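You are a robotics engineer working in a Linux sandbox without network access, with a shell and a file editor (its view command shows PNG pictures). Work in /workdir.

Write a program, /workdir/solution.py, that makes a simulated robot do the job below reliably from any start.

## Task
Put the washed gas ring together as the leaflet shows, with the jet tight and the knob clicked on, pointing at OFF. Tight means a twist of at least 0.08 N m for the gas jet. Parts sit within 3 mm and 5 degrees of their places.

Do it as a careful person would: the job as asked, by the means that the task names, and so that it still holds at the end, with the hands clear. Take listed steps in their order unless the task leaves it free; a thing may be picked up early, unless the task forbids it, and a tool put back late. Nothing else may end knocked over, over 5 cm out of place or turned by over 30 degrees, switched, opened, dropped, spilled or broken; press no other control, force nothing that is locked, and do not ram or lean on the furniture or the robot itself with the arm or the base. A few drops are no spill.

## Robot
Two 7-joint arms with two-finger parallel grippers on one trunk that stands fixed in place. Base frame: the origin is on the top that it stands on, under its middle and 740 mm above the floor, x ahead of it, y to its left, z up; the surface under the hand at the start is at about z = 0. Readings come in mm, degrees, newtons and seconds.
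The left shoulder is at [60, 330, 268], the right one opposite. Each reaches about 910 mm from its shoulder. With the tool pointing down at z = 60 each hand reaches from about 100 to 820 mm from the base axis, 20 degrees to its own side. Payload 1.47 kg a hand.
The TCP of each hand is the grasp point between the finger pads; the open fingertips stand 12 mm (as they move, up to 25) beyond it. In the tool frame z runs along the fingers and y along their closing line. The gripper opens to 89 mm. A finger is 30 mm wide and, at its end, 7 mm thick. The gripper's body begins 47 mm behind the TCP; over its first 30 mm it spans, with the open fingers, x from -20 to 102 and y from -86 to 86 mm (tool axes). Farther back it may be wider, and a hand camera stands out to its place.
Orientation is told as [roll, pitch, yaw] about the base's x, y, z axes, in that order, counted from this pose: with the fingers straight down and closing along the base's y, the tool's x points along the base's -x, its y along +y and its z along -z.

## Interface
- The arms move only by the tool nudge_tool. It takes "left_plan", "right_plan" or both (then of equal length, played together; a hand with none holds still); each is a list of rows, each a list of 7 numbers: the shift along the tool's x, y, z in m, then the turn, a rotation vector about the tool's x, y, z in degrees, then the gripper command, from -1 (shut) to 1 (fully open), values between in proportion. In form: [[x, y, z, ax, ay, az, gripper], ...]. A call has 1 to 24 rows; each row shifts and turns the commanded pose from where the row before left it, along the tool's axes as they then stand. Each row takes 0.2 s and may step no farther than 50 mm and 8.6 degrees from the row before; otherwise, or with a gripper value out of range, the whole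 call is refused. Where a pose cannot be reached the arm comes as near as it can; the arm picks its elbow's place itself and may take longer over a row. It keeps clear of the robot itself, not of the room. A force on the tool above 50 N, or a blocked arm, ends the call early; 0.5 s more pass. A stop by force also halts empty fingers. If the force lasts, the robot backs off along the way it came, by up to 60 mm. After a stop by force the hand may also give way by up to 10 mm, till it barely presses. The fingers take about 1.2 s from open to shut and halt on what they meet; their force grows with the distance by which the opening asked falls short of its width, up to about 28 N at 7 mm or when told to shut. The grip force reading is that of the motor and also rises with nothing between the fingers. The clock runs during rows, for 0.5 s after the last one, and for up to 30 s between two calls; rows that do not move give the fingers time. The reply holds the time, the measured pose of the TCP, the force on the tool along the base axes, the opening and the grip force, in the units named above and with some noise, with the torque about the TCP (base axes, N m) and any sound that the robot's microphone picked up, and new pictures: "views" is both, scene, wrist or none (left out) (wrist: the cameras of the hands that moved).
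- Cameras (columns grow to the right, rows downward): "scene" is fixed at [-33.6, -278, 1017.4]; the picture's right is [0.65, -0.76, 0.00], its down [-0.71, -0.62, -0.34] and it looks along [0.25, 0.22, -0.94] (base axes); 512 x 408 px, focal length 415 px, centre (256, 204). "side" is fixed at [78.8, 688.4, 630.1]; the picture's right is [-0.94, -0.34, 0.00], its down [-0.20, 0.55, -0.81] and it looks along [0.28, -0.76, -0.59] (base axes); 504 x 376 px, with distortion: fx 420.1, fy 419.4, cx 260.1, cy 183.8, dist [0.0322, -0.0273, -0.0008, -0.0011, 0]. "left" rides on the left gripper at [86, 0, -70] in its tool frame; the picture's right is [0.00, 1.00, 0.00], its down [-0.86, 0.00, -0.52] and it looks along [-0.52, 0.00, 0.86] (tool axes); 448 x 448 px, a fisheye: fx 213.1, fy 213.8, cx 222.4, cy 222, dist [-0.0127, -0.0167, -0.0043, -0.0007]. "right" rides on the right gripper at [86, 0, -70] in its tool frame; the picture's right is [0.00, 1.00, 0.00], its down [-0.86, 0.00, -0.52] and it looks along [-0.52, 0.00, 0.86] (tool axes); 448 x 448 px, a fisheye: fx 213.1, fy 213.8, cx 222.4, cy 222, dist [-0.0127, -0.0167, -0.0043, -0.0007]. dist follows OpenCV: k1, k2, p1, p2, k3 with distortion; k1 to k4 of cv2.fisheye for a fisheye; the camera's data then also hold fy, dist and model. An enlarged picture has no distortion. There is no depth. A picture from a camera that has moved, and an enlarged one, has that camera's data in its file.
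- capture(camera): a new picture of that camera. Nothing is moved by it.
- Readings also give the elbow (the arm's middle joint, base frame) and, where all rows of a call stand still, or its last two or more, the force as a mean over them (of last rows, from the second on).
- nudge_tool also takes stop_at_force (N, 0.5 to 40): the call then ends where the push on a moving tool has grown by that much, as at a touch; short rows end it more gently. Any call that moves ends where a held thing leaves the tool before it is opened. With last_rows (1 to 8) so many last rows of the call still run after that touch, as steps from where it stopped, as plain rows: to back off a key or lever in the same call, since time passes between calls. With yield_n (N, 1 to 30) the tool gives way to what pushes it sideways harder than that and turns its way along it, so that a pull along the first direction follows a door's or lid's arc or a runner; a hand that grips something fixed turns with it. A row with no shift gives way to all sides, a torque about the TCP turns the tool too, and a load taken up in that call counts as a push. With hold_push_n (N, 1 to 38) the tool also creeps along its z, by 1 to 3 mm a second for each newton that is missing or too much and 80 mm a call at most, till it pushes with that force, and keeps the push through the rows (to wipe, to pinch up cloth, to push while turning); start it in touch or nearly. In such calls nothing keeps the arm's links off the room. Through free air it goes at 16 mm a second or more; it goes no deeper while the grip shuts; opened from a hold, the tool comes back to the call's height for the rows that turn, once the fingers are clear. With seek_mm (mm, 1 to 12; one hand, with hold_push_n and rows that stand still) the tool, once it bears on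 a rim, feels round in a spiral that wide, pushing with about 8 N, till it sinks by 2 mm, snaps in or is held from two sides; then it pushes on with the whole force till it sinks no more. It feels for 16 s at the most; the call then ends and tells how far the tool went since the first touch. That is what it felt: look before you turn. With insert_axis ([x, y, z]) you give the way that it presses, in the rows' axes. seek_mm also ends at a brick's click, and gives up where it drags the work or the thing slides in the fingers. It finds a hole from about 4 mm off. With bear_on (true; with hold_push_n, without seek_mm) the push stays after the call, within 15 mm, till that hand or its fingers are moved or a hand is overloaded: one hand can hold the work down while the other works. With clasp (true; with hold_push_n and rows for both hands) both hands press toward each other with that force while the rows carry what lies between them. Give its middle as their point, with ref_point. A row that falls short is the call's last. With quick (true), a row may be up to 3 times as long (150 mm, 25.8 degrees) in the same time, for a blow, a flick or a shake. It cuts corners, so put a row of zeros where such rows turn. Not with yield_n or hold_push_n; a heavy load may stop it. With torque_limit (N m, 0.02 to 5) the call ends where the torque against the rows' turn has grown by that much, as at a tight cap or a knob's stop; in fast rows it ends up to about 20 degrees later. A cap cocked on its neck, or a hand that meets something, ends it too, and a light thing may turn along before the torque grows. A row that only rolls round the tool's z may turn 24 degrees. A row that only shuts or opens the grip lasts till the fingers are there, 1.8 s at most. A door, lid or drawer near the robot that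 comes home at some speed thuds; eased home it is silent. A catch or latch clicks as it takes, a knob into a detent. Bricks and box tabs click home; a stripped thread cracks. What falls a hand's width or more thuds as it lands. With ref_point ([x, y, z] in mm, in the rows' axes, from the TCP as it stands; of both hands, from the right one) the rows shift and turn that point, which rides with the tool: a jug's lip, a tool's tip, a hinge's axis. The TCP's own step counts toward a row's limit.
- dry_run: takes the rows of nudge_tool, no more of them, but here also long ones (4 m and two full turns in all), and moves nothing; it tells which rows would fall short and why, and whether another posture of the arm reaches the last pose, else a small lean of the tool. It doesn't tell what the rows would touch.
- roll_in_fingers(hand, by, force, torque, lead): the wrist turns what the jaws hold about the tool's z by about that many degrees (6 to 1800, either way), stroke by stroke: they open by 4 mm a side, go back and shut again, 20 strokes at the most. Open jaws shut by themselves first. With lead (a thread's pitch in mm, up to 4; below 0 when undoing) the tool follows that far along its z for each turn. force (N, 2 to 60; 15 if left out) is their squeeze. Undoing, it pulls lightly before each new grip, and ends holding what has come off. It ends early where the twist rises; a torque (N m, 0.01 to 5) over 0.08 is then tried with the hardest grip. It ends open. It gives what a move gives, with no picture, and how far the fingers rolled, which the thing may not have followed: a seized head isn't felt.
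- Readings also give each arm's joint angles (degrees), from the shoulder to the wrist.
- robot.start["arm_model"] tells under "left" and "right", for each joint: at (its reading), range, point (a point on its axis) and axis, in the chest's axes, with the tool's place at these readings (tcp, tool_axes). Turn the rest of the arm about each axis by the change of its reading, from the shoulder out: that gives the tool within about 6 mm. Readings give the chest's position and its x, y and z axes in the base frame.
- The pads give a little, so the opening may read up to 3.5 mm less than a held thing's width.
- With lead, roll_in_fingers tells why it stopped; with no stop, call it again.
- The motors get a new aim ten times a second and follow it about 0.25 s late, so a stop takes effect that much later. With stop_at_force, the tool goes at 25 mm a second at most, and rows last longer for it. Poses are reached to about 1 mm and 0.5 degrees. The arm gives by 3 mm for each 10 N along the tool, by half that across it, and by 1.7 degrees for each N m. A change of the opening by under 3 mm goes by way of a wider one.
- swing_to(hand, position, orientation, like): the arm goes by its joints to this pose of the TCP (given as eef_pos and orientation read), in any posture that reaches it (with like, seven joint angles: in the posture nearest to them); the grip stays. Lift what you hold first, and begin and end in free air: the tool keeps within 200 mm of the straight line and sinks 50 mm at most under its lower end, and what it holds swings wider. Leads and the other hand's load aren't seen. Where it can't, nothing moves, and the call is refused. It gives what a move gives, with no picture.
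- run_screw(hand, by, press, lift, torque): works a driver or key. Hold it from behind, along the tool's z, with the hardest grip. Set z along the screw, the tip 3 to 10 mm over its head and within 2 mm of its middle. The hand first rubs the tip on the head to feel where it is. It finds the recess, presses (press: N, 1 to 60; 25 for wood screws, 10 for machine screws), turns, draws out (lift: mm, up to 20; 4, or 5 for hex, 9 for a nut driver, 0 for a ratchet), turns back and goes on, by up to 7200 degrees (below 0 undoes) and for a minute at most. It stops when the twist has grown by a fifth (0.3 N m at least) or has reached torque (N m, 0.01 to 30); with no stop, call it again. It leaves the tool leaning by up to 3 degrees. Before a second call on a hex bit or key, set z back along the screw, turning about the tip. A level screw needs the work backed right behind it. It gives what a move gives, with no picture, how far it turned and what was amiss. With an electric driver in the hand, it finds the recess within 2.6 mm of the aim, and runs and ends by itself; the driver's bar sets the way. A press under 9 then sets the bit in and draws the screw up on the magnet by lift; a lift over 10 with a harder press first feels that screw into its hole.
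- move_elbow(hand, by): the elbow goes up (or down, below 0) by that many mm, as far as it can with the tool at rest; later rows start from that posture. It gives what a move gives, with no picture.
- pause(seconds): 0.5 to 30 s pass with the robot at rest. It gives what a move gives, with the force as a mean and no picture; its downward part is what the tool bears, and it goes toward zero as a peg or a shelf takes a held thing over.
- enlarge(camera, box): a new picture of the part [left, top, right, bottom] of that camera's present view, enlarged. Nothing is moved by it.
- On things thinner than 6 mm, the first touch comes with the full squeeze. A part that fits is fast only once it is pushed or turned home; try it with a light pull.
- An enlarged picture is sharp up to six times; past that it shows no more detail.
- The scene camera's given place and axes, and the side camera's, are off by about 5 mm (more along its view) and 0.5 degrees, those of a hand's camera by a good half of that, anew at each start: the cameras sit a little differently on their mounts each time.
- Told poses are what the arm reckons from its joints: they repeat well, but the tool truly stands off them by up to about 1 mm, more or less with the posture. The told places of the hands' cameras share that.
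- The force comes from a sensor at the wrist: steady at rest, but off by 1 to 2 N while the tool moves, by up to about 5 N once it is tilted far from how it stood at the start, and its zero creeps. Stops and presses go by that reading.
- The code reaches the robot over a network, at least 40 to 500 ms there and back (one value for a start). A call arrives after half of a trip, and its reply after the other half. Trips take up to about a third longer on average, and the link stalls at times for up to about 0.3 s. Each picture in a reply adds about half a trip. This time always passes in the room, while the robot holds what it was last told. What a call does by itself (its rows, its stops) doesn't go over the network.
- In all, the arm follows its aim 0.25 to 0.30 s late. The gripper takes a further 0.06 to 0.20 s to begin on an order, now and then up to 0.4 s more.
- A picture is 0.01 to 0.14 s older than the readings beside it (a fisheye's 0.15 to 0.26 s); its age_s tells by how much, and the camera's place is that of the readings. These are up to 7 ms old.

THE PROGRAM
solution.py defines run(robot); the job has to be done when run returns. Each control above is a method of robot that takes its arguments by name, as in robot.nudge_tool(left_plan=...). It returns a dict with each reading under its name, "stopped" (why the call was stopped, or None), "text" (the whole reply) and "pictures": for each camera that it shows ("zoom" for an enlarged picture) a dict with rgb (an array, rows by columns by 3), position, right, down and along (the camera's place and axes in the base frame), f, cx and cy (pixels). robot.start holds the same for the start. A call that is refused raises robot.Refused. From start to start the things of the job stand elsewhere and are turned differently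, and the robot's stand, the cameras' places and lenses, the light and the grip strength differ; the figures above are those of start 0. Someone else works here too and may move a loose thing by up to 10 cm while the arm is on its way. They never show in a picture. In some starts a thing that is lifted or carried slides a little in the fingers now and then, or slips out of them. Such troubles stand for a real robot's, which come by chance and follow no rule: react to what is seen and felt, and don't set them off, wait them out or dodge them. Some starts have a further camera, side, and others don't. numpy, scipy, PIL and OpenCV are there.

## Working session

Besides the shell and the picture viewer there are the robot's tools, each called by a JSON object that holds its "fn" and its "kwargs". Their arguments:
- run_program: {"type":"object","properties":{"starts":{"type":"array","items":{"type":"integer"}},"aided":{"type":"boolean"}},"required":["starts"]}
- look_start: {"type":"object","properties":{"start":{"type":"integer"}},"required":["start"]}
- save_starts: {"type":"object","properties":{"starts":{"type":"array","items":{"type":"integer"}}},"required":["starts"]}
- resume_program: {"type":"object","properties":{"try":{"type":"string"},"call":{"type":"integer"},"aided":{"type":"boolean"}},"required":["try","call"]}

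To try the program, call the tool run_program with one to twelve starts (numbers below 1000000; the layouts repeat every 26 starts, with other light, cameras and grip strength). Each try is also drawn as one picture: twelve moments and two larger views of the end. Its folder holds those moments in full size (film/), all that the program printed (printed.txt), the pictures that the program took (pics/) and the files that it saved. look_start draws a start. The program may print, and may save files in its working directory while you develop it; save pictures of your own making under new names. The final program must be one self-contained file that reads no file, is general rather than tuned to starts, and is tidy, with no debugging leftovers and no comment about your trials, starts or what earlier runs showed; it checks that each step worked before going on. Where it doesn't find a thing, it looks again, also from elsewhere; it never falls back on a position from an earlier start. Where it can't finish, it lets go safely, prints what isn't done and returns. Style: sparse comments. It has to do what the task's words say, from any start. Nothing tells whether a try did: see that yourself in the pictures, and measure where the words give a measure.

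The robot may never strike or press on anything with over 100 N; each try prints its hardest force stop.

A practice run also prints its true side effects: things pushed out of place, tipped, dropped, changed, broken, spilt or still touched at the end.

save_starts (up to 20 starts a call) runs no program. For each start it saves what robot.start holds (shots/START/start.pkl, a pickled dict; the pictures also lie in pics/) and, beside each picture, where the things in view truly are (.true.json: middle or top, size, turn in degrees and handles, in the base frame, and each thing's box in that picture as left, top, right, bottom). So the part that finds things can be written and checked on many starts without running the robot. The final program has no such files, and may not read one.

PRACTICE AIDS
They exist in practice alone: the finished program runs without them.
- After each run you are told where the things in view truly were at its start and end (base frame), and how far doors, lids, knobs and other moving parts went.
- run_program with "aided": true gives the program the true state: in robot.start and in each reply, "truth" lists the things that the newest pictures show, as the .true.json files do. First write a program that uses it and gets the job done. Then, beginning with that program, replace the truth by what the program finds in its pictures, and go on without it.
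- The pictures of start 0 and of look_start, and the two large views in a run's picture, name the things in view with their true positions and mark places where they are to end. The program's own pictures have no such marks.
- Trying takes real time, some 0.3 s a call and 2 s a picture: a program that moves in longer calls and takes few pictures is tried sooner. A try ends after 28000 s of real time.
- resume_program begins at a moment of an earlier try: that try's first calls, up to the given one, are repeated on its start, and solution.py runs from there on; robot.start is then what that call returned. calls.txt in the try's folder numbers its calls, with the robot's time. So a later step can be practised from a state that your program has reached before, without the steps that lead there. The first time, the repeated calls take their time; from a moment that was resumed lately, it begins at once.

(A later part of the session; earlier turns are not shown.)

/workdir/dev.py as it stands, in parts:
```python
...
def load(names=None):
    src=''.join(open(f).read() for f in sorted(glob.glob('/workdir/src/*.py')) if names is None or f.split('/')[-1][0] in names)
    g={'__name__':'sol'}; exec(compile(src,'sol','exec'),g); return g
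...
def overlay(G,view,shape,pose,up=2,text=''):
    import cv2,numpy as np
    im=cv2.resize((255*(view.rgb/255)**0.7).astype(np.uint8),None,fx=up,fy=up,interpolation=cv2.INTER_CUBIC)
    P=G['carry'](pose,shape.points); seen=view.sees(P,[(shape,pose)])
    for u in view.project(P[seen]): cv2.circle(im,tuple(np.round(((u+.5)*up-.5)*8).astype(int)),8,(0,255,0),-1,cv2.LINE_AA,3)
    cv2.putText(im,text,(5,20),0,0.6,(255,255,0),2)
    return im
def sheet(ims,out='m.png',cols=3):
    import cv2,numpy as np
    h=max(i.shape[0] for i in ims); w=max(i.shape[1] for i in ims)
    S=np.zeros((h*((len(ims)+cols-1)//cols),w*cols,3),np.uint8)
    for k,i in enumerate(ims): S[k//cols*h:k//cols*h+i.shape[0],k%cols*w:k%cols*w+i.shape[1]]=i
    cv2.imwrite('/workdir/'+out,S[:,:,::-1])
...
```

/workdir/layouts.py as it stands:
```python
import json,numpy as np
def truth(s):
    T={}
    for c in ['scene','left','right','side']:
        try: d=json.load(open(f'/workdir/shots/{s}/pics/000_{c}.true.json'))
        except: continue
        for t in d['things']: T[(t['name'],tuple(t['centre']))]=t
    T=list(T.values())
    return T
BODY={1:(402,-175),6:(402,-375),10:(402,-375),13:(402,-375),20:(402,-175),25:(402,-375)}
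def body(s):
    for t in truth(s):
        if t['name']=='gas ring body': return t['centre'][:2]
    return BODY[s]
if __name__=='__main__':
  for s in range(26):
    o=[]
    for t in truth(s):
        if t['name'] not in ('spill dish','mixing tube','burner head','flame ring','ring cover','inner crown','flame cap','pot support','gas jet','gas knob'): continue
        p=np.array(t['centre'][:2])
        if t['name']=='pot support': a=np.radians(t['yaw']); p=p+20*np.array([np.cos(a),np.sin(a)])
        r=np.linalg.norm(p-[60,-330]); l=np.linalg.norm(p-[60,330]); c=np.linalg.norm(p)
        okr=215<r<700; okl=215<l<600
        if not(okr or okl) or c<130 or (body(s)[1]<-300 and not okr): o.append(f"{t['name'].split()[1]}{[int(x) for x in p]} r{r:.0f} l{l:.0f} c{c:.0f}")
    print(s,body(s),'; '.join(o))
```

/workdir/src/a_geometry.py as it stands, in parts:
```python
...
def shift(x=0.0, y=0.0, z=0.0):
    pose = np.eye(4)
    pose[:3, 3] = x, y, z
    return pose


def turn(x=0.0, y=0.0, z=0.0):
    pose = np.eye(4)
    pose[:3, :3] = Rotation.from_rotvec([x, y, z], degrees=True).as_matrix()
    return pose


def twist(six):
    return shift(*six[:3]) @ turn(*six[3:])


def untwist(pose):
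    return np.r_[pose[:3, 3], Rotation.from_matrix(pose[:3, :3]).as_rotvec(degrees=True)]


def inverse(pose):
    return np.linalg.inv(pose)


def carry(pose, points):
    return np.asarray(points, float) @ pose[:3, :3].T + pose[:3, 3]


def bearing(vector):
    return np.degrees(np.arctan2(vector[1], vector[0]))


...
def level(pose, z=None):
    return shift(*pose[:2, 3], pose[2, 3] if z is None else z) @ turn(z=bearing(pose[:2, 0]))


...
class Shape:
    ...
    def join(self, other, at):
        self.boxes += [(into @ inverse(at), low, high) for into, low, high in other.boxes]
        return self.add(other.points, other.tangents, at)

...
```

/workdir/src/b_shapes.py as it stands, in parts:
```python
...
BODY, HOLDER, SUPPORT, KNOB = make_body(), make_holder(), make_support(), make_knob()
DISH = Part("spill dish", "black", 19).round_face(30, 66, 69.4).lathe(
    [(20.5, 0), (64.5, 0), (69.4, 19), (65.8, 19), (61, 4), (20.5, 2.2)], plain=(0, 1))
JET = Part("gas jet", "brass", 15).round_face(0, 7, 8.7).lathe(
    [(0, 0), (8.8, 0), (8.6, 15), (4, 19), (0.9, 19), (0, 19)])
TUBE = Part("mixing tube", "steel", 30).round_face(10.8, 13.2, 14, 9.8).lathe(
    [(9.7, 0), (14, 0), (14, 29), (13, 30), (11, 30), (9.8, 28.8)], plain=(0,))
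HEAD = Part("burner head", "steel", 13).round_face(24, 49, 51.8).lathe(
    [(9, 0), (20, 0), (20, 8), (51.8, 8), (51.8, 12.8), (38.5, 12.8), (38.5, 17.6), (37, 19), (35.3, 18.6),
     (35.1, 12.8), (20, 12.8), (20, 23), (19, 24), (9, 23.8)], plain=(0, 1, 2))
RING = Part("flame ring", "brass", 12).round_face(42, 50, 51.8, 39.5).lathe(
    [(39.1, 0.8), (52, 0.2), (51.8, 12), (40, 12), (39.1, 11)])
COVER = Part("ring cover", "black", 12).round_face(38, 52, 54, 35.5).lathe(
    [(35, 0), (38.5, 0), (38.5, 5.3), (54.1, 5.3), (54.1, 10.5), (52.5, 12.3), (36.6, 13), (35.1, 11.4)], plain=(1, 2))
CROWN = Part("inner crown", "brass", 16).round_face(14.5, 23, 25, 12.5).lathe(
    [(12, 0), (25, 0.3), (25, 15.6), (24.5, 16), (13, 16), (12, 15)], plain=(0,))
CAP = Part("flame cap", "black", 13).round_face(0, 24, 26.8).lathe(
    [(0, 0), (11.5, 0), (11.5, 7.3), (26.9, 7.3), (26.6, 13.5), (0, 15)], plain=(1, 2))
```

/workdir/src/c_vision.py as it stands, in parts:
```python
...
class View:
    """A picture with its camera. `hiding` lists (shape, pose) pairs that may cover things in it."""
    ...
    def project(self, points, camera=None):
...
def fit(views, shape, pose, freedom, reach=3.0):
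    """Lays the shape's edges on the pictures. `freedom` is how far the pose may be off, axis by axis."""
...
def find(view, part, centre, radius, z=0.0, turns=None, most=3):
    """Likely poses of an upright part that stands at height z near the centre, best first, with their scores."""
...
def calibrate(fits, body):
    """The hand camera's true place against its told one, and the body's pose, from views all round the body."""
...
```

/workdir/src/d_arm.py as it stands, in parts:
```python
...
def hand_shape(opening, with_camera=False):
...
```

View /workdir/m.png

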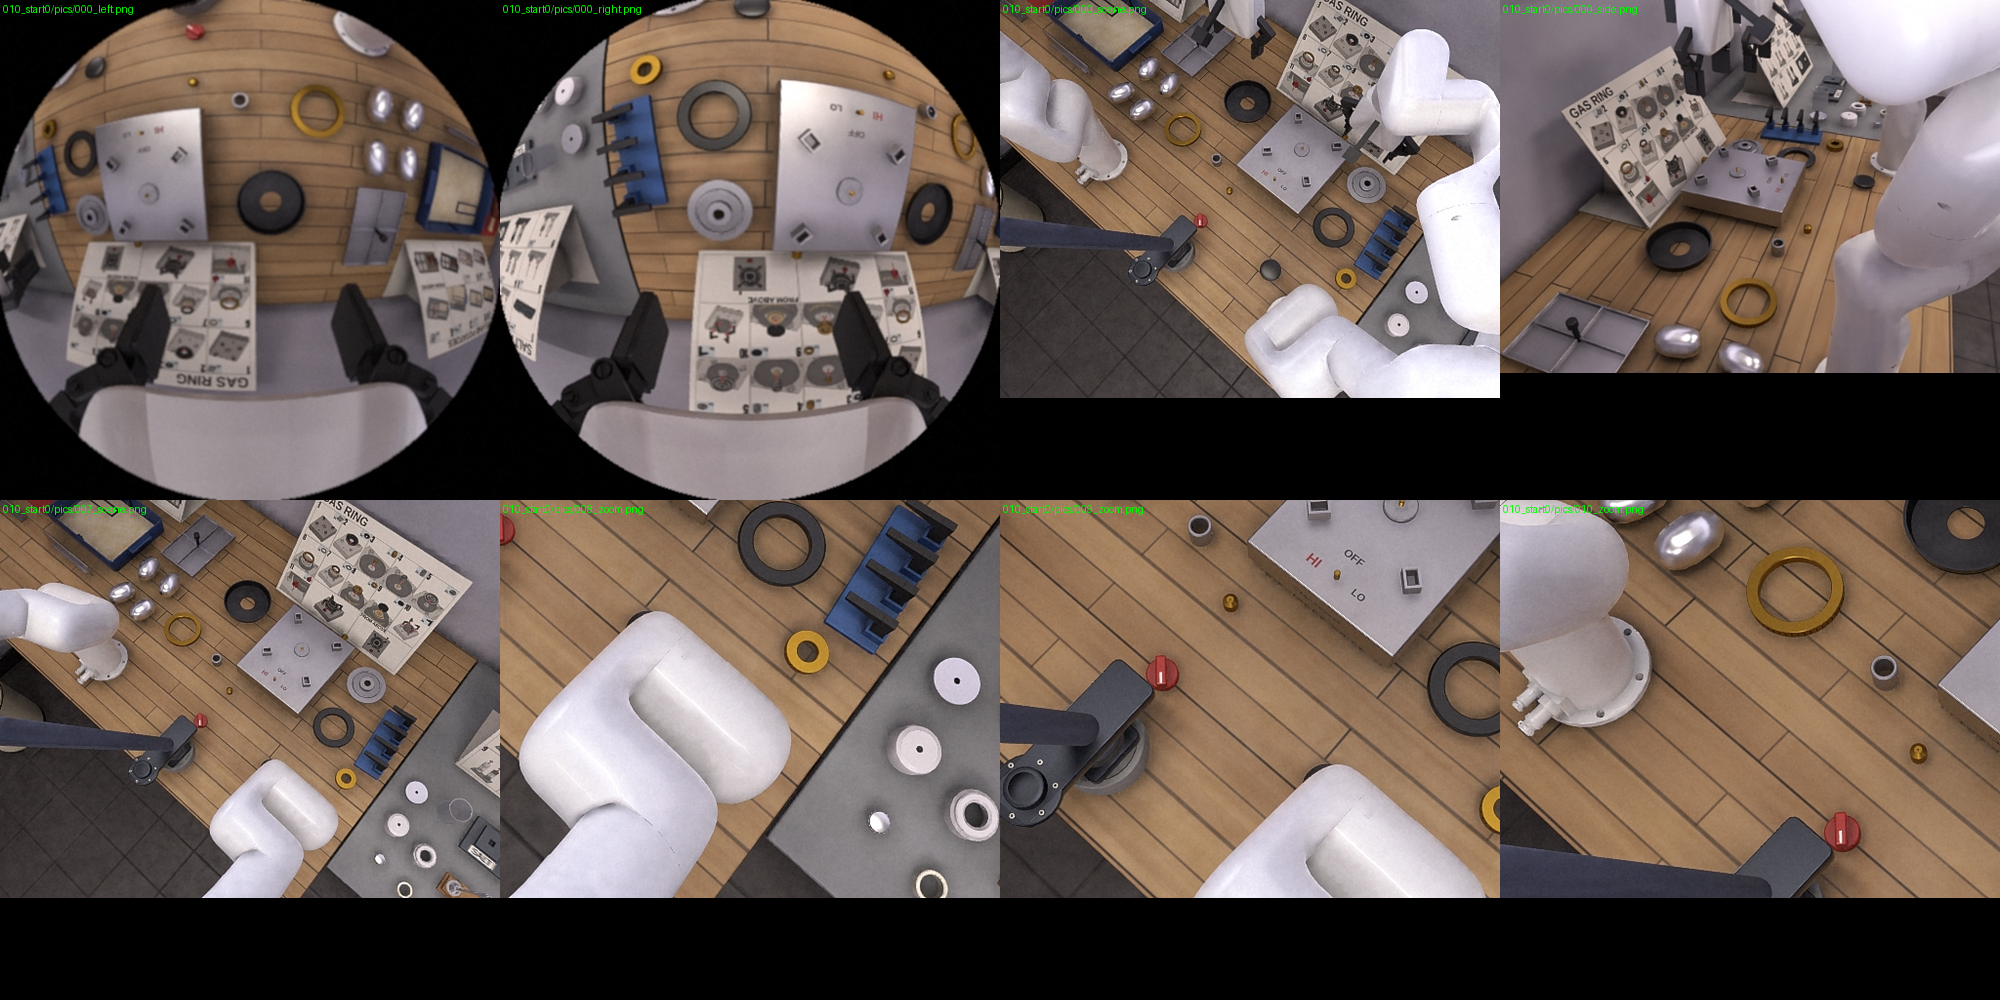

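```bash
cd /workdir && cat > t_det.py <<'E'
import dev,pickle,numpy as np,time,sys,re
G=dev.load('abcd'); globals().update({k:v for k,v in G.items() if not k.startswith('__')})
from layouts import truth
np.set_printoptions(suppress=True,precision=2,linewidth=200)
for s in map(int,sys.argv[1:]):
    pics=pickle.load(open(f'runs/010_start{s}/survey.pkl','rb'))
    T={t['name']:t for t in truth(s)}
    views=[View(p) for p in pics]
    body=find(views[0],BODY,(400,0),500)[0][1]
    cs=[body[:2,3]+(x,y) for x in (-250,40) for y in (-265,0,265)]
    print('start',s,body[:2,3])
    for part in (DISH,JET,TUBE,HEAD,RING,COVER,CROWN,CAP,KNOB,HOLDER):
        t0=time.time(); c=[]
        for v,cc in zip(views[1:],cs):
            for sc,p in find(v,part,cc,230,most=2): c.append((sc,p,v))
        c.sort(key=lambda i:-i[0]); t1=time.time()-t0
        tr=[t for n,t in T.items() if part.name in n][0]['centre'][:2]
        o=[]
        for sc,p,v in c[:4]:
            f=fit([v],part,p,(3,3,.1,.1,.1,3),2)
            o.append(f"{sc:.2f}/{f.score:.2f} d{np.linalg.norm(p[:2,3]-tr):4.0f}")
        print(f'  {part.name:16s} {t1:.1f}s',' | '.join(o))
E
python3 t_det.py 0 3 6 12 19 25
```

```text
start 0 [414.71 -70.59]
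  spill dish       0.4s 0.89/0.74 d   7 | 0.75/0.73 d   3 | 0.17/0.23 d 249 | 0.15/0.25 d 422
  gas jet          0.8s 0.88/0.91 d   8 | 0.85/0.85 d   8 | 0.72/0.37 d 357 | 0.68/0.42 d 357
  mixing tube      0.7s 0.95/0.71 d   6 | 0.94/0.76 d   7 | 0.94/0.79 d   7 | 0.48/0.39 d 627
  burner head      0.4s 0.98/0.71 d   8 | 0.97/0.70 d   8 | 0.37/0.15 d 706 | 0.37/0.41 d 144
  flame ring       0.4s 0.89/0.79 d   8 | 0.87/0.80 d   7
  ring cover       0.4s 0.91/0.71 d   9 | 0.84/0.76 d   8 | 0.28/0.27 d 457 | 0.27/0.26 d 438
  inner crown      0.7s 0.94/0.85 d  10 | 0.94/0.80 d   9 | 0.12/0.32 d  17 | 0.12/0.31 d 589
  flame cap        0.8s 0.33/0.33 d 507 | 0.31/0.40 d 456 | 0.30/0.38 d 452 | 0.29/0.33 d 523
  gas knob         0.7s 0.68/0.46 d   8 | 0.65/0.44 d   8 | 0.16/0.30 d  10 | 0.16/0.28 d  10
  draining holder  7.5s 0.48/0.41 d   7 | 0.48/0.69 d   7 | 0.47/0.45 d   9 | 0.47/0.68 d   9
start 3 [405.88 -70.59]
  spill dish       0.3s 0.85/0.39 d  10 | 0.17/0.24 d 486 | 0.16/0.24 d 584 | 0.13/0.25 d  46
  gas jet          0.8s 0.85/0.92 d   3 | 0.61/0.48 d   8 | 0.50/0.32 d 379 | 0.37/0.29 d 246
  mixing tube      0.8s 0.95/0.71 d   3 | 0.94/0.70 d   3 | 0.54/0.32 d 318 | 0.41/0.36 d 381
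  burner head      0.4s 0.88/0.65 d   8 | 0.48/0.36 d 237 | 0.36/0.16 d 838 | 0.34/0.18 d 488
  flame ring       0.4s 0.91/0.72 d   4
  ring cover       0.4s 0.87/0.58 d   5 | 0.35/0.46 d 227 | 0.29/0.25 d 491 | 0.28/0.68 d   5
  inner crown      1.0s 0.21/0.48 d   5 | 0.13/0.44 d  11 | 0.10/0.27 d 508 | 0.10/0.28 d 551
  flame cap        1.0s 0.83/0.84 d   5 | 0.55/0.84 d   4 | 0.33/0.38 d 405 | 0.31/0.40 d 387
  gas knob         0.9s 0.82/0.46 d   5 | 0.80/0.48 d   5 | 0.79/0.48 d   5 | 0.59/0.36 d   4
  draining holder  7.5s 0.18/0.37 d   7 | 0.18/0.67 d   7 | 0.16/0.28 d  85 | 0.16/0.30 d  85
start 6 [ 411.77 -379.44]
  spill dish       0.3s 0.74/0.66 d   2 | 0.30/0.21 d  17 | 0.24/0.26 d 458 | 0.23/0.29 d 458
  gas jet          0.6s 0.86/0.92 d   3 | 0.82/0.74 d   3 | 0.59/0.50 d   5 | 0.52/0.48 d   5
  mixing tube      0.6s 0.98/0.81 d   3 | 0.98/0.76 d   3 | 0.97/0.87 d   3 | 0.43/0.35 d 394
  burner head      0.4s 0.97/0.71 d   2 | 0.97/0.72 d   3 | 0.52/0.43 d 146 | 0.52/0.40 d 145
  flame ring       0.4s 0.99/0.79 d   4 | 0.98/0.80 d   4
  ring cover       0.4s 0.87/0.71 d   2 | 0.86/0.75 d   2 | 0.26/0.20 d 446 | 0.26/0.16 d 433
  inner crown      0.7s 0.98/0.88 d   4 | 0.97/0.90 d   4 | 0.19/0.30 d  12 | 0.18/0.32 d  13
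  flame cap        0.8s 0.85/0.86 d   5 | 0.52/0.82 d   5 | 0.29/0.34 d  12 | 0.28/0.46 d 640
  gas knob         0.7s 0.64/0.49 d   3 | 0.61/0.48 d   4 | 0.20/0.35 d   8 | 0.17/0.36 d  10Traceback (most recent call last):
  File "/workdir/t_det.py", line 17, in <module>
    tr=[t for n,t in T.items() if part.name in n][0]['centre'][:2]
       ~~~~~~~~~~~~~~~~~~~~~~~~~~~~~~~~~~~~~~~~~~^^^
IndexError: list index out of range
```

```bash
cd /workdir && cat > t_cal.py <<'E'
import dev,pickle,numpy as np,time,sys,re
G=dev.load('abcd'); globals().update({k:v for k,v in G.items() if not k.startswith('__')})
from layouts import truth,body as tb
np.set_printoptions(suppress=True,precision=2,linewidth=200)
def mk(d):
    v=View.__new__(View); v.told=d['told']; v.pose=d['told'].copy(); v.focal=d['focal']; v.centre=d['centre']; v.model=None; v.dist=None; v.rgb=d['rgb']; v.size=np.array(v.rgb.shape[1::-1]); v.tool=d['tool']; v.hiding=[(hand_shape(89),v.tool)]
    return v
for s in map(int,sys.argv[1:]):
    pics=pickle.load(open(f'runs/010_start{s}/survey.pkl','rb'))
    body=find(View(pics[0]),BODY,(400,0),500)[0][1]
    views=[mk(d) for d in pickle.load(open(f'runs/010_start{s}/cal.pkl','rb'))]
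    t0=time.time()
    fits=[]
    for v in views:
        c=find(v,BODY,body[:2,3],30,turns=np.arange(-6,7,1.5)+bearing(body[:2,0]),most=1)
        f=fit([v],BODY,c[0][1],(3,3,3,.5,.5,1),3); fits.append(f)
        print('  ',round(c[0][0],2),untwist(c[0][1]),'->',untwist(f.pose),round(f.score,2),f.count)
    t1=time.time()
    mount,b=calibrate(fits,level(fits[0].pose,0))
    print(s,'mount',untwist(mount),'body',untwist(b),'true',tb(s),round(t1-t0,1),round(time.time()-t1,1))
    for v in views:
        v.pose=v.told@mount
        f=fit([v],BODY,b,(2,2,.1,.05,.05,.5),1.5); print('     ',untwist(inverse(b)@f.pose),round(f.score,2))
    dev.sheet([dev.overlay(G,v,BODY,b,1) for v in views])
E
python3 t_cal.py 0 3 6 12 19 25
```

```text
   0.47 [411.77 -73.54   0.     0.     0.     0.  ] -> [410.36 -74.63   2.54   0.02  -0.37  -0.26] 0.74 672
   0.44 [411.77 -73.54   0.     0.     0.     1.5 ] -> [409.34 -73.25   0.75  -0.22   0.33   1.25] 0.39 665
   0.48 [408.82 -76.48   0.     0.     0.     1.5 ] -> [410.56 -76.26   0.23  -0.34  -0.1    1.34] 0.37 686
   0.42 [411.77 -76.48   0.     0.     0.     0.  ] -> [411.93 -74.75   2.6   -0.49  -0.16  -0.29] 0.73 669
   0.32 [411.77 -73.54   0.     0.     0.    -1.5 ] -> [412.58 -74.6    1.44  -0.32  -0.38  -1.66] 0.41 639
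   0.52 [411.77 -73.54   0.     0.     0.     0.  ] -> [411.13 -74.53   3.43  -0.38  -0.01  -0.26] 0.71 677
0 mount [-2.32 -1.35  1.49  0.1   0.44  0.21] body [410.63 -74.81   0.02   0.06   0.06  -0.16] true [402.0, -75.0] 0.7 0.2
      [-0.14 -0.5   0.1  -0.    0.01 -0.08] 0.72
      [ 0.5  -0.55  0.   -0.02  0.   -0.09] 0.74
      [ 0.76 -0.29  0.04 -0.03 -0.01 -0.06] 0.7
      [ 0.3  -0.02  0.08 -0.01 -0.01 -0.08] 0.7
      [ 0.61 -0.03  0.04 -0.01 -0.01 -0.07] 0.68
      [-0.17 -0.18  0.11 -0.01  0.01 -0.03] 0.69
   0.44 [417.65 -79.42   0.     0.     0.    -1.5 ] -> [417.5  -78.11  -1.74   0.3   -0.31  -0.79] 0.52 678
   0.39 [414.71 -73.54   0.     0.     0.    -1.5 ] -> [415.41 -70.61  -1.08   0.34  -0.34  -0.81] 0.48 662
   0.4 [408.82 -70.59   0.     0.     0.     0.  ] -> [406.52 -72.79  -2.14   0.15  -0.05   0.02] 0.75 680
   0.42 [411.77 -79.42   0.     0.     0.     1.5 ] -> [409.48 -80.37  -1.56  -0.1    0.35   1.26] 0.48 672
   0.3 [408.82 -82.36   0.     0.     0.    -1.5 ] -> [410.01 -80.33  -2.77   0.08  -0.09  -1.41] 0.45 646
   0.51 [408.82 -79.42   0.     0.     0.     0.  ] -> [410.21 -80.74  -1.74   0.     0.33   0.02] 0.76 677
3 mount [ 5.53  1.6  -0.74 -0.24 -0.04  0.18] body [411.95 -75.4   -0.03   0.07   0.1   -0.39] true [402.0, -75.0] 0.7 0.3
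      [ 0.12  0.96 -0.05 -0.01 -0.01  0.22] 0.77
      [-0.45  0.6  -0.01 -0.   -0.02  0.23] 0.77
      [-0.37  0.07 -0.06 -0.01 -0.02  0.19] 0.74
      [ 0.34  0.26 -0.   -0.01 -0.01  0.21] 0.77
      [ 0.32 -0.07 -0.03 -0.   -0.01  0.23] 0.72
      [ 0.03  0.13  0.01 -0.    0.    0.23] 0.76
   0.5 [ 414.71 -373.56    0.      0.      0.      0.  ] -> [ 414.74 -373.77    2.99    0.09   -0.62    0.01] 0.73 685
   0.59 [ 411.77 -370.62    0.      0.      0.      0.  ] -> [ 410.72 -372.34    2.75    0.58    0.07    0.08] 0.73 679
   0.53 [ 408.82 -376.5     0.      0.      0.      0.  ] -> [ 409.88 -376.42    2.73   -0.06    0.41    0.1 ] 0.75 678
   0.52 [ 411.77 -376.5     0.      0.      0.      0.  ] -> [ 413.45 -377.23    3.43   -0.3    -0.02    0.05] 0.75 668
   0.48 [ 414.71 -376.5     0.      0.      0.     -1.5 ] -> [ 413.09 -377.23    2.43   -0.41    0.09   -0.91] 0.54 675
   0.42 [ 411.77 -379.44    0.      0.      0.      0.  ] -> [ 414.05 -377.2     3.92   -0.44   -0.17    0.04] 0.72 676
6 mount [-0.62 -2.03  1.55  0.42  0.2   0.25] body [ 412.26 -374.89    0.03    0.08   -0.05   -0.11] true (402, -375) 0.7 0.3
      [ 0.02 -0.15 -0.01  0.   -0.01  0.03] 0.73
      [-0.13  0.1  -0.03  0.    0.    0.07] 0.72
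      [ 0.08 -0.03 -0.03 -0.   -0.01  0.11] 0.74
      [-0.02 -0.19  0.04 -0.    0.    0.09] 0.74
      [ 0.35  0.01  0.02 -0.   -0.01  0.04] 0.76
      [-0.09 -0.33  0.04 -0.01  0.    0.06] 0.72
   0.31 [367.64 -26.47   0.     0.     0.     0.  ] -> [368.02 -24.75   1.31  -0.15  -0.47  -0.07] 0.29 673
   0.34 [358.82 -20.59   0.     0.     0.     1.5 ] -> [360.13 -21.24  -0.67   0.18  -0.19   1.62] 0.28 670
   0.3 [367.64 -20.59   0.     0.     0.     1.5 ] -> [365.91 -20.39  -0.7    0.09   0.04   1.51] 0.29 682
   0.34 [367.64 -26.47   0.     0.     0.     0.  ] -> [364.81 -26.26  -4.33  -0.51   0.4   -0.07] 0.4 656
   0.24 [364.7  -29.41   0.     0.     0.     0.  ] -> [365.76 -26.75  -1.4   -0.46  -0.61  -0.1 ] 0.31 613
   0.32 [367.64 -26.47   0.     0.     0.     0.  ] -> [366.45 -25.27  -0.73   0.16  -0.31  -0.03] 0.28 677
12 mount [ 0.63  1.07 -1.98  0.26  0.21  0.24] body [364.32 -23.82  -0.09   0.02   0.1    0.11] true [352.0, -25.0] 0.7 0.3
      [-0.92  0.47 -0.03 -0.   -0.01  0.29] 0.33
      [ 1.12 -1.59 -0.02 -0.   -0.01 -0.01] 0.3
      [-0.87 -0.95 -0.01 -0.   -0.   -0.34] 0.36
      [-1.68  0.19 -0.04 -0.   -0.01 -0.34] 0.38
      [-0.36 -0.8  -0.02 -0.01 -0.01 -0.05] 0.31
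      [-0.56  0.59 -0.01 -0.   -0.   -0.29] 0.34
   0.47 [408.82 -23.53   0.     0.     0.     0.  ] -> [410.01 -24.56  -0.5   -0.12   1.     0.36] 0.39 680
   0.37 [405.88 -23.53   0.     0.     0.     0.  ] -> [406.39 -23.58   0.31   0.02  -0.18  -0.01] 0.32 668
   0.42 [405.88 -26.47   0.     0.     0.     0.  ] -> [409.48 -26.34   2.24  -0.96   0.26   0.28] 0.51 675
   0.42 [408.82 -26.47   0.     0.     0.     0.  ] -> [410.28 -25.98   0.89   0.31   0.55  -0.23] 0.37 673
   0.28 [414.71 -23.53   0.     0.     0.    -1.5 ] -> [414.85 -24.17   2.45   0.49  -0.39  -1.16] 0.33 656
   0.47 [411.77 -26.47   0.     0.     0.     0.  ] -> [412.29 -25.09   5.87   0.32  -0.18   0.07] 0.71 670
19 mount [ 0.58 -3.27  1.29 -0.19  0.04 -0.02] body [410.08 -24.69   0.04   0.13   0.05  -0.03] true [402.0, -25.0] 0.7 0.3
      [ 2.3  -0.4   0.04  0.02  0.01  0.13] 0.53
      [ 0.89 -0.44  0.02  0.01  0.01 -0.38] 0.42
      [ 1.74  0.58  0.04 -0.01  0.02  0.09] 0.57
      [ 1.3  -0.66  0.1  -0.    0.03 -0.  ] 0.53
      [ 0.89  0.4   0.05 -0.    0.   -0.02] 0.38
      [ 1.06 -0.68  0.07 -0.01  0.02  0.24] 0.45
   0.53 [ 411.77 -373.56    0.      0.      0.      0.  ] -> [ 411.68 -372.87   -0.09    0.24   -0.05   -0.07] 0.66 667
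   0.61 [ 411.77 -376.5     0.      0.      0.      0.  ] -> [ 410.3  -374.94   -0.55    0.07    0.25   -0.01] 0.66 671
   0.52 [ 414.71 -373.56    0.      0.      0.      0.  ] -> [ 412.76 -376.12   -1.03   -0.05   -0.09   -0.08] 0.68 679
   0.47 [ 411.77 -373.56    0.      0.      0.      0.  ] -> [ 413.64 -374.12   -0.55    0.05   -0.14   -0.05] 0.67 669
   0.48 [ 411.77 -373.56    0.      0.      0.      0.  ] -> [ 414.02 -374.44    0.      0.1    -0.41   -0.11] 0.68 679
   0.41 [ 411.77 -370.62    0.      0.      0.      0.  ] -> [ 413.04 -373.6    -0.54    0.18   -0.1    -0.09] 0.64 678
25 mount [-0.92  0.15 -0.6   0.09 -0.12 -0.2 ] body [ 412.04 -374.51   -0.01    0.07   -0.03    0.05] true (402, -375) 0.7 0.2
      [ 0.09  0.09  0.04 -0.    0.   -0.01] 0.66
      [-0.06  0.07 -0.01  0.    0.    0.04] 0.66
      [ 0.23 -0.04 -0.06  0.   -0.01 -0.03] 0.67
      [ 0.05 -0.08 -0.   -0.    0.    0.02] 0.67
      [ 0.06  0.05  0.03  0.01 -0.02 -0.03] 0.67
      [-0.21 -0.05  0.02 -0.    0.01  0.01] 0.64
```

```bash
cd /workdir && python3 t_cal.py 12 >/dev/null
```

```text
(no output)
```

View /workdir/m.png

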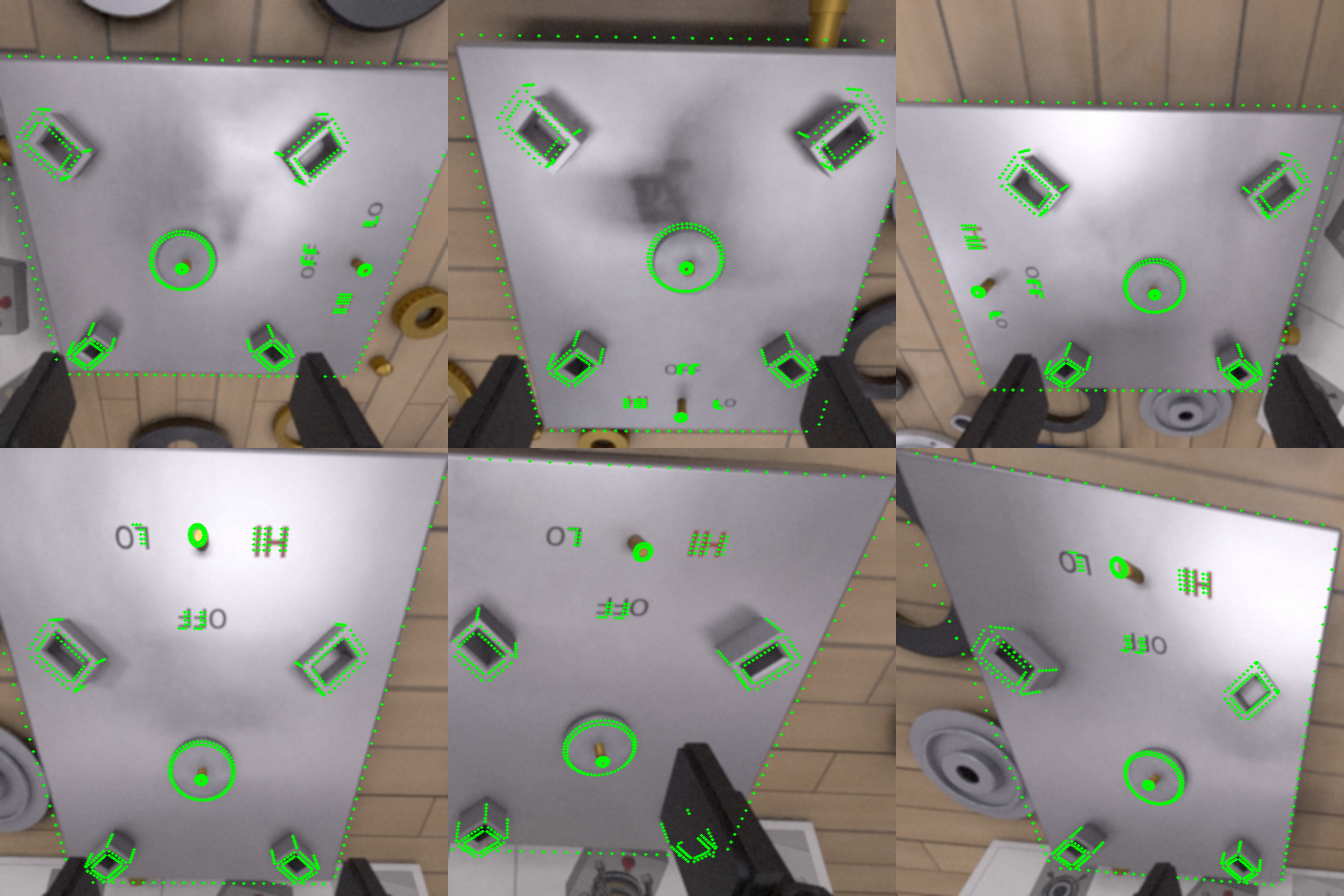

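```bash
cd /workdir && python3 - <<'E'
from layouts import truth
import collections
D=collections.defaultdict(lambda: collections.defaultdict(list))
for s in range(26):
    for t in truth(s):
        D[t['name']][tuple(t.get('size',()))].append(s)
for n in D:
    if any(k in n for k in ('gas','dish','tube','head','ring','crown','cap','support','holder','leaflet')):
        print(n)
        for k,v in sorted(D[n].items()): print('    ',k,sorted(set(v)))
print(truth(12)[0])
E
```

```text
spill dish
     (138.0, 138.0, 19.0) [0, 1, 2, 3, 4, 5, 6, 7, 8, 9, 10, 11, 12, 13, 14, 15, 16, 17, 18, 19, 20, 21, 22, 23, 24, 25]
mixing tube
     (28.0, 28.0, 30.0) [0, 1, 2, 3, 4, 5, 6, 7, 8, 9, 10, 11, 12, 13, 14, 15, 16, 17, 18, 19, 20, 21, 22, 23, 24, 25]
burner head
     (104.0, 104.0, 24.0) [0, 1, 2, 3, 4, 5, 6, 7, 8, 9, 10, 11, 12, 13, 14, 15, 16, 17, 18, 19, 20, 21, 22, 23, 24, 25]
flame ring
     (104.0, 104.0, 12.0) [0, 1, 2, 3, 4, 5, 6, 7, 8, 9, 10, 11, 12, 13, 14, 15, 16, 17, 18, 19, 20, 21, 22, 23, 24, 25]
ring cover
     (108.0, 108.0, 13.0) [0, 1, 2, 3, 4, 5, 6, 7, 8, 9, 10, 11, 12, 13, 14, 15, 16, 17, 18, 19, 20, 21, 22, 23, 24, 25]
inner crown
     (50.0, 50.0, 16.0) [0, 1, 2, 3, 4, 5, 6, 7, 8, 9, 10, 11, 12, 13, 14, 15, 16, 17, 18, 19, 20, 21, 22, 23, 24, 25]
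flame cap
     (54.0, 54.0, 15.0) [0, 1, 2, 3, 4, 5, 6, 7, 8, 9, 10, 11, 12, 13, 14, 15, 16, 17, 18, 19, 20, 21, 22, 23, 24, 25]
pot support
     (62.0, 10.0, 70.0) [0, 1, 2, 3, 4, 5, 6, 7, 8, 9, 10, 11, 12, 13, 14, 15, 16, 17, 18, 19, 20, 21, 22, 23, 24, 25]
gas jet
     (18.0, 18.0, 19.0) [0, 1, 2, 3, 4, 5, 6, 7, 8, 9, 10, 11, 12, 13, 14, 15, 16, 17, 18, 19, 20, 21, 22, 23, 24, 25]
gas knob
     (36.0, 36.0, 25.0) [0, 1, 2, 3, 4, 5, 6, 7, 8, 9, 10, 11, 12, 13, 14, 15, 16, 17, 18, 19, 20, 21, 22, 23, 24, 25]
gas ring body
     (208.0, 268.0, 76.0) [0, 2, 3, 4, 5, 7, 8, 9, 11, 12, 14, 15, 16, 17, 18, 19, 21, 22, 23, 24]
leaflet
     (420.0, 193.0, 265.0) [0, 2, 3, 4, 5, 8, 11, 12, 14, 16, 17, 18, 19, 21, 22, 23]
blue draining holder
     (68.0, 180.0, 32.0) [0, 3, 8, 9, 14, 15, 16, 17, 18, 22, 23, 24]
white mill head
     (53.0, 50.0, 34.0) [13]
{'name': 'spill dish', 'centre': [359.0, 269.0, 10.0], 'size': [138.0, 138.0, 19.0], 'yaw': 102.0, 'tilt': 0, 'foot_top_z': [0.0, 19.0], 'box': [313, 122, 358, 157]}
```

```bash
cd /workdir && cat > t_cal.py <<'E'
import dev,pickle,numpy as np,time,sys,re
G=dev.load('abcd'); globals().update({k:v for k,v in G.items() if not k.startswith('__')})
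from layouts import truth,body as tb
np.set_printoptions(suppress=True,precision=2,linewidth=200)
def mk(d):
    v=View.__new__(View); v.told=d['told']; v.pose=d['told'].copy(); v.focal=d['focal'].copy(); v.centre=d['centre']; v.model=None; v.dist=None; v.rgb=d['rgb']; v.size=np.array(v.rgb.shape[1::-1]); v.tool=d['tool']; v.hiding=[(hand_shape(89),v.tool)]
    return v
def calibrate2(fits, body):
    matches = [match for found in fits for match in found.matches]
    leeway = np.r_[[5, 5, 8, 0.4, 0.4, 0.4], [50, 50, 0.4, 0.1, 0.1, 10], 0.03,[0.2, 0.2, 0.2, 0.03, 0.03, 0.03] * len(matches)]
    def misses(x):
        pose, out = body @ twist(x[6:12]), [x / leeway]
        for m, own in zip(matches, x[13:].reshape(-1, 6)):
            pixels = m.view.project(carry(pose, m.points), m.view.told @ twist(x[:6] + own))
            pixels=(pixels-m.view.centre)*(1+x[12])+m.view.centre
            miss = ((pixels * m.normals).sum(1) - m.targets) * np.sqrt(m.weights)
            out.append(miss / (1 + miss ** 2) ** 0.25)
        return np.concatenate(out)
    x = least_squares(misses, np.zeros(len(leeway)), method="lm").x
    return x[:6],x[6:12],x[12]
for s in map(int,sys.argv[1:]):
    pics=pickle.load(open(f'runs/010_start{s}/survey.pkl','rb'))
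    body=find(View(pics[0]),BODY,(400,0),500)[0][1]
    views=[mk(d) for d in pickle.load(open(f'runs/010_start{s}/cal.pkl','rb'))]
    t0=time.time()
    fits=[]
    p=find(views[0],BODY,body[:2,3],30,turns=np.arange(-6,7,1.5)+bearing(body[:2,0]),most=1)[0][1]
    f=max((fit(views[:1],BODY,p@shift(z=z)@turn(z=a),(4,4,3,.5,.5,1),8) for z in range(-12,13,4) for a in (-2,-1,0,1,2)),key=lambda f:f.score)
    for v in views:
        g=fit([v],BODY,level(f.pose),(5,5,2,.5,.5,1),14); fits.append(g)
        print('  ',untwist(g.pose),round(g.score,2),g.count)
    t1=time.time()
    mount,b=calibrate(fits,level(fits[0].pose,0))
    print(s,'mount',untwist(mount),'body',untwist(b),'true',tb(s),round(t1-t0,1),round(time.time()-t1,1))
    print('   with f',calibrate2(fits,b))
    for v in views:
        v.pose=v.told@mount
        f=fit([v],BODY,b,(2,2,.1,.05,.05,.5),1.5); print('     ',untwist(inverse(b)@f.pose),round(f.score,2))
    dev.sheet([dev.overlay(G,v,BODY,b,1) for v in views])
E
python3 t_cal.py 0 3 6 12 19 25
```

```text
   [410.37 -74.64   2.56   0.01  -0.38  -0.26] 0.74 672
   [410.4  -75.77   2.19   0.21   0.05  -0.27] 0.76 661
   [411.71 -76.17   2.5   -0.26   0.35  -0.24] 0.73 680
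   [411.91 -74.75   2.62  -0.49  -0.15  -0.29] 0.73 669
   [412.13 -74.83   1.86  -0.48  -0.05  -0.3 ] 0.69 639
   [411.13 -74.53   3.43  -0.38  -0.    -0.27] 0.71 677
0 mount [-2.55 -1.26  1.91  0.12  0.43 -0.  ] body [411.07 -75.29   0.03  -0.11   0.01  -0.05] true [402.0, -75.0] 3.0 0.3
   with f (array([-2.53, -1.15,  2.34,  0.15,  0.43,  0.  ]), array([ 0.  , -0.02,  0.  , -0.01, -0.  , -0.01]), np.float64(-0.002534487918729949))
      [-0.11 -0.1   0.02  0.   -0.    0.01] 0.74
      [ 0.1   0.13 -0.07 -0.01 -0.01  0.  ] 0.75
      [ 0.04 -0.11 -0.01 -0.01 -0.    0.02] 0.73
      [ 0.07 -0.06  0.02 -0.   -0.01 -0.02] 0.73
      [ 0.03  0.04 -0.06 -0.    0.   -0.02] 0.68
      [-0.09 -0.15  0.08 -0.    0.02  0.04] 0.7
   [417.38 -77.23  -2.09  -0.29  -0.03  -0.03] 0.77 680
   [414.46 -69.69  -1.77  -0.02  -0.34   0.01] 0.78 665
   [406.52 -72.81  -2.15   0.14  -0.05   0.02] 0.75 680
   [409.76 -80.46  -1.87  -0.09   0.18  -0.01] 0.77 681
   [409.51 -80.48  -2.39  -0.04   0.23  -0.04] 0.73 645
   [410.24 -80.76  -1.76  -0.01   0.31   0.02] 0.76 676
3 mount [ 5.5   1.09 -1.09 -0.28  0.04  0.02] body [411.97 -75.05  -0.03  -0.04  -0.03   0.  ] true [402.0, -75.0] 2.7 0.2
   with f (array([ 5.55,  1.23, -0.49, -0.24,  0.03,  0.04]), array([ 0.01, -0.01, -0.01, -0.  , -0.  , -0.02]), np.float64(-0.00340994041441086))
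      [-0.01  0.11 -0.03 -0.   -0.   -0.03] 0.77
      [ 0.09 -0.08  0.03  0.   -0.    0.02] 0.78
      [-0.03  0.   -0.03 -0.01 -0.01  0.01] 0.76
      [ 0.07  0.05  0.02 -0.   -0.   -0.01] 0.78
      [-0.07 -0.04 -0.01 -0.   -0.   -0.03] 0.73
      [-0.02 -0.16  0.03  0.    0.01  0.05] 0.75
   [ 414.74 -373.78    3.02    0.09   -0.63    0.01] 0.73 685
   [ 410.74 -372.36    2.78    0.56    0.06    0.08] 0.73 679
   [ 410.03 -376.23    2.94    0.03    0.33    0.12] 0.74 678
   [ 413.46 -377.22    3.46   -0.29   -0.03    0.05] 0.75 668
   [ 413.33 -377.44    2.39   -0.47   -0.12    0.03] 0.77 678
   [ 414.04 -377.18    3.92   -0.43   -0.15    0.04] 0.73 676
6 mount [-0.68 -2.04  1.55  0.43  0.22  0.17] body [ 412.28 -374.93    0.04    0.06   -0.07    0.03] true (402, -375) 2.8 0.3
   with f (array([-0.7 , -2.  ,  1.7 ,  0.45,  0.23,  0.17]), array([ 0.01,  0.01,  0.01,  0.01, -0.01,  0.  ]), np.float64(-0.0008412115314755598))
      [-0.02 -0.17 -0.02  0.   -0.01 -0.04] 0.73
      [-0.08  0.09 -0.03  0.    0.    0.01] 0.72
      [ 0.11  0.03 -0.03  0.   -0.01  0.05] 0.74
      [-0.07 -0.13  0.04 -0.    0.01  0.03] 0.74
      [ 0.23  0.14  0.   -0.   -0.01 -0.03] 0.76
      [-0.05 -0.27  0.03 -0.01  0.01  0.01] 0.72
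   [362.55 -21.21  -6.63   0.02   0.13  -0.15] 0.67 684
   [359.02 -24.29  -6.71  -0.05  -0.06  -0.15] 0.66 679
   [362.01 -28.09  -6.58  -0.09  -0.09  -0.09] 0.65 688
   [365.81 -25.07  -6.42   0.04  -0.24  -0.19] 0.69 670
   [365.61 -25.12  -6.32  -0.03   0.05  -0.21] 0.63 630
   [365.11 -24.46  -6.33   0.12   0.11  -0.14] 0.63 680
12 mount [ 0.45  0.5  -7.17  0.01  0.01 -0.14] body [362.25 -24.64  -0.12  -0.02  -0.01  -0.03] true [352.0, -25.0] 2.9 0.3
   with f (array([ 0.49,  0.66, -6.52,  0.06,  0.  , -0.12]), array([ 0.  , -0.  , -0.02, -0.  , -0.  , -0.02]), np.float64(-0.0036309897937922032))
      [ 0.08  0.09 -0.01  0.    0.   -0.  ] 0.67
      [ 0.08 -0.03 -0.03 -0.   -0.01  0.01] 0.66
      [ 0.13 -0.04 -0.02 -0.01 -0.    0.06] 0.65
      [ 0.06 -0.14 -0.   -0.   -0.02 -0.04] 0.68
      [ 0.05  0.02  0.02 -0.    0.01 -0.05] 0.63
      [-0.1  -0.07  0.04  0.    0.01  0.04] 0.63
   [413.05 -24.7    4.99   0.21   0.04   0.09] 0.79 673
   [412.15 -23.87   4.8    0.04   0.01   0.08] 0.78 647
   [411.28 -24.98   4.84  -0.12  -0.16   0.09] 0.79 659
   [412.32 -25.8    5.21   0.2   -0.12   0.07] 0.78 627
   [412.42 -25.66   5.38   0.08  -0.28   0.06] 0.69 649
   [412.25 -25.07   5.9    0.32  -0.14   0.05] 0.72 659
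19 mount [ 1.15 -2.21  4.35  0.13 -0.06 -0.05] body [412.2  -24.75   0.08   0.08  -0.08   0.09] true [402.0, -25.0] 2.8 0.3
   with f (array([ 1.16, -2.14,  4.6 ,  0.15, -0.06, -0.04]), array([ 0.01,  0.01,  0.02,  0.01, -0.01, -0.01]), np.float64(-0.001541539288955241))
      [ 0.04 -0.09 -0.03  0.    0.    0.01] 0.79
      [ 0.1  -0.02 -0.08  0.   -0.01  0.01] 0.77
      [-0.01  0.03 -0.06 -0.01 -0.01  0.  ] 0.78
      [ 0.13 -0.24  0.02  0.01  0.01 -0.01] 0.78
      [ 0.03  0.02 -0.   -0.01 -0.01 -0.  ] 0.69
      [ 0.03  0.01  0.1  -0.01  0.    0.01] 0.67
   [ 411.68 -372.86   -0.09    0.24   -0.05   -0.07] 0.66 667
   [ 410.29 -374.93   -0.55    0.08    0.26   -0.01] 0.66 671
   [ 412.76 -376.13   -1.03   -0.06   -0.09   -0.08] 0.68 679
   [ 413.64 -374.12   -0.55    0.05   -0.14   -0.05] 0.67 669
   [ 414.03 -374.44   -0.      0.1    -0.41   -0.11] 0.68 679
   [ 413.04 -373.63   -0.55    0.17   -0.1    -0.09] 0.64 678
25 mount [-0.92  0.16 -0.6   0.09 -0.12 -0.2 ] body [ 412.04 -374.51   -0.01    0.07   -0.03    0.05] true (402, -375) 2.7 0.2
   with f (array([-0.92,  0.08, -0.88,  0.06, -0.12, -0.2 ]), array([ 0.  ,  0.02, -0.  ,  0.01, -0.  , -0.01]), np.float64(0.001625143097562792))
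      [ 0.09  0.09  0.04 -0.    0.   -0.01] 0.66
      [-0.05  0.07 -0.01  0.    0.    0.04] 0.66
      [ 0.23 -0.04 -0.06  0.   -0.01 -0.03] 0.67
      [ 0.05 -0.08 -0.   -0.    0.    0.02] 0.67
      [ 0.06  0.05  0.03  0.01 -0.02 -0.03] 0.67
      [-0.21 -0.05  0.02 -0.    0.01  0.01] 0.64
```

```bash
cd /workdir && python3 layouts.py; cat runs/010_start0/calls.txt | head -40; python3 - <<'E'
import pickle
d=pickle.load(open('shots/0/start.pkl','rb'))
print([k for k in d]); print(d['arm_model']['right']['range'])
E
```

```text
0 [402.0, -75.0] crown[229, -367] r173 l717 c433; knob[103, 8] r341 l325 c103
1 (402, -175) tube[148, -438] r139 l773 c462; crown[207, -316] r148 l663 c378
2 [402.0, -75.0] cover[254, -276] r201 l636 c375; cap[83, -66] r265 l397 c106
3 [402.0, -75.0] crown[178, -310] r120 l651 c357; support[252, -408] r208 l764 c480
4 [402.0, -75.0] support[247, -396] r199 l751 c468
5 [402.0, -25.0] support[179, -357] r123 l698 c401; support[225, -358] r168 l709 c424; support[271, -358] r214 l721 c450
6 (402, -375) crown[187, -443] r170 l783 c481; jet[164, -330] r104 l668 c369; knob[158, -259] r121 l597 c303
7 [402.0, -75.0] crown[169, -351] r111 l690 c390
8 [402.0, -175.0] crown[169, -352] r111 l691 c390
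9 [402.0, -175.0] tube[108, -435] r115 l767 c448; cover[235, -362] r178 l714 c432
10 (402, -375) tube[109, -464] r143 l796 c477; crown[219, -380] r167 l728 c439; jet[158, -320] r99 l657 c357; knob[202, -212] r185 l560 c293
11 [402.0, -175.0] tube[248, -351] r189 l706 c430; cover[99, -462] r138 l793 c472
12 [352.0, -25.0] support[168, -336] r109 l676 c377; support[214, -343] r155 l691 c405; support[259, -350] r201 l709 c437; knob[28, 120] r451 l212 c123
13 (402, -375) crown[166, -406] r130 l744 c439; jet[188, -329] r128 l671 c379; knob[229, -253] r186 l607 c341
14 [352.0, -25.0] crown[97, -22] r310 l354 c99; support[202, -356] r145 l702 c410; support[248, -354] r190 l710 c433; jet[53, 93] r423 l237 c107
15 [402.0, -175.0] knob[82, -84] r247 l415 c117
16 [402.0, -175.0] 
17 [402.0, -25.0] support[247, -362] r191 l718 c439; knob[110, 42] r375 l292 c118
18 [352.0, -25.0] support[245, -338] r186 l694 c419; jet[118, -47] r289 l381 c127
19 [402.0, -25.0] tube[92, -40] r292 l371 c100; support[200, -336] r141 l681 c392; support[246, -344] r187 l700 c424; knob[100, 21] r353 l312 c102
20 (402, -175) cover[268, -362] r210 l723 c450; crown[148, -399] r112 l734 c426
21 [352.0, -25.0] tube[85, 5] r336 l326 c85; support[212, -347] r153 l695 c408; support[258, -344] r199 l704 c431; knob[84, 98] r429 l233 c129
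22 [352.0, -25.0] crown[81, -63] r268 l394 c103; support[205, -348] r147 l694 c405; support[251, -350] r193 l708 c432
23 [402.0, -25.0] support[237, -361] r180 l714 c433
24 [402.0, -125.0] tube[207, -452] r191 l796 c497; cover[268, -312] r209 l675 c411; knob[107, 41] r374 l293 c115
25 (402, -375) crown[163, -379] r114 l716 c413; jet[142, -266] r104 l602 c302; knob[225, -232] r192 l586 c323
1 5.5 s nudge_tool
2 7.3 s nudge_tool
3 13.0 s nudge_tool
4 14.0 s nudge_tool
5 14.2 s capture
6 17.4 s enlarge
7 17.8 s enlarge
8 18.2 s enlarge
9 18.6 s enlarge
10 19.0 s enlarge
11 19.4 s enlarge
12 25.9 s nudge_tool
13 28.6 s nudge_tool
14 28.8 s enlarge
15 33.2 s nudge_tool
16 33.4 s enlarge
17 37.8 s nudge_tool
18 38.0 s enlarge
19 42.4 s nudge_tool
20 42.6 s enlarge
21 45.2 s nudge_tool
22 45.4 s enlarge
23 48.2 s nudge_tool
24 48.4 s enlarge
['stopped', 'text', 't', 'left_eef_pos', 'left_orientation', 'left_contact_force', 'left_wrist_torque', 'left_grip_width', 'left_grasp_force', 'left_joint angles', 'left_elbow', 'right_eef_pos', 'right_orientation', 'right_contact_force', 'right_wrist_torque', 'right_grip_width', 'right_grasp_force', 'right_joint angles', 'right_elbow', 'chest position', 'chest axes', 'pictures', 'arm_model']
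[[-175.0, 175.0], [-116.0, 118.0], [-175.0, 175.0], [-3.0, 181.0], [-175.0, 175.0], [-95.0, 178.0], [-175.0, 175.0]]
```

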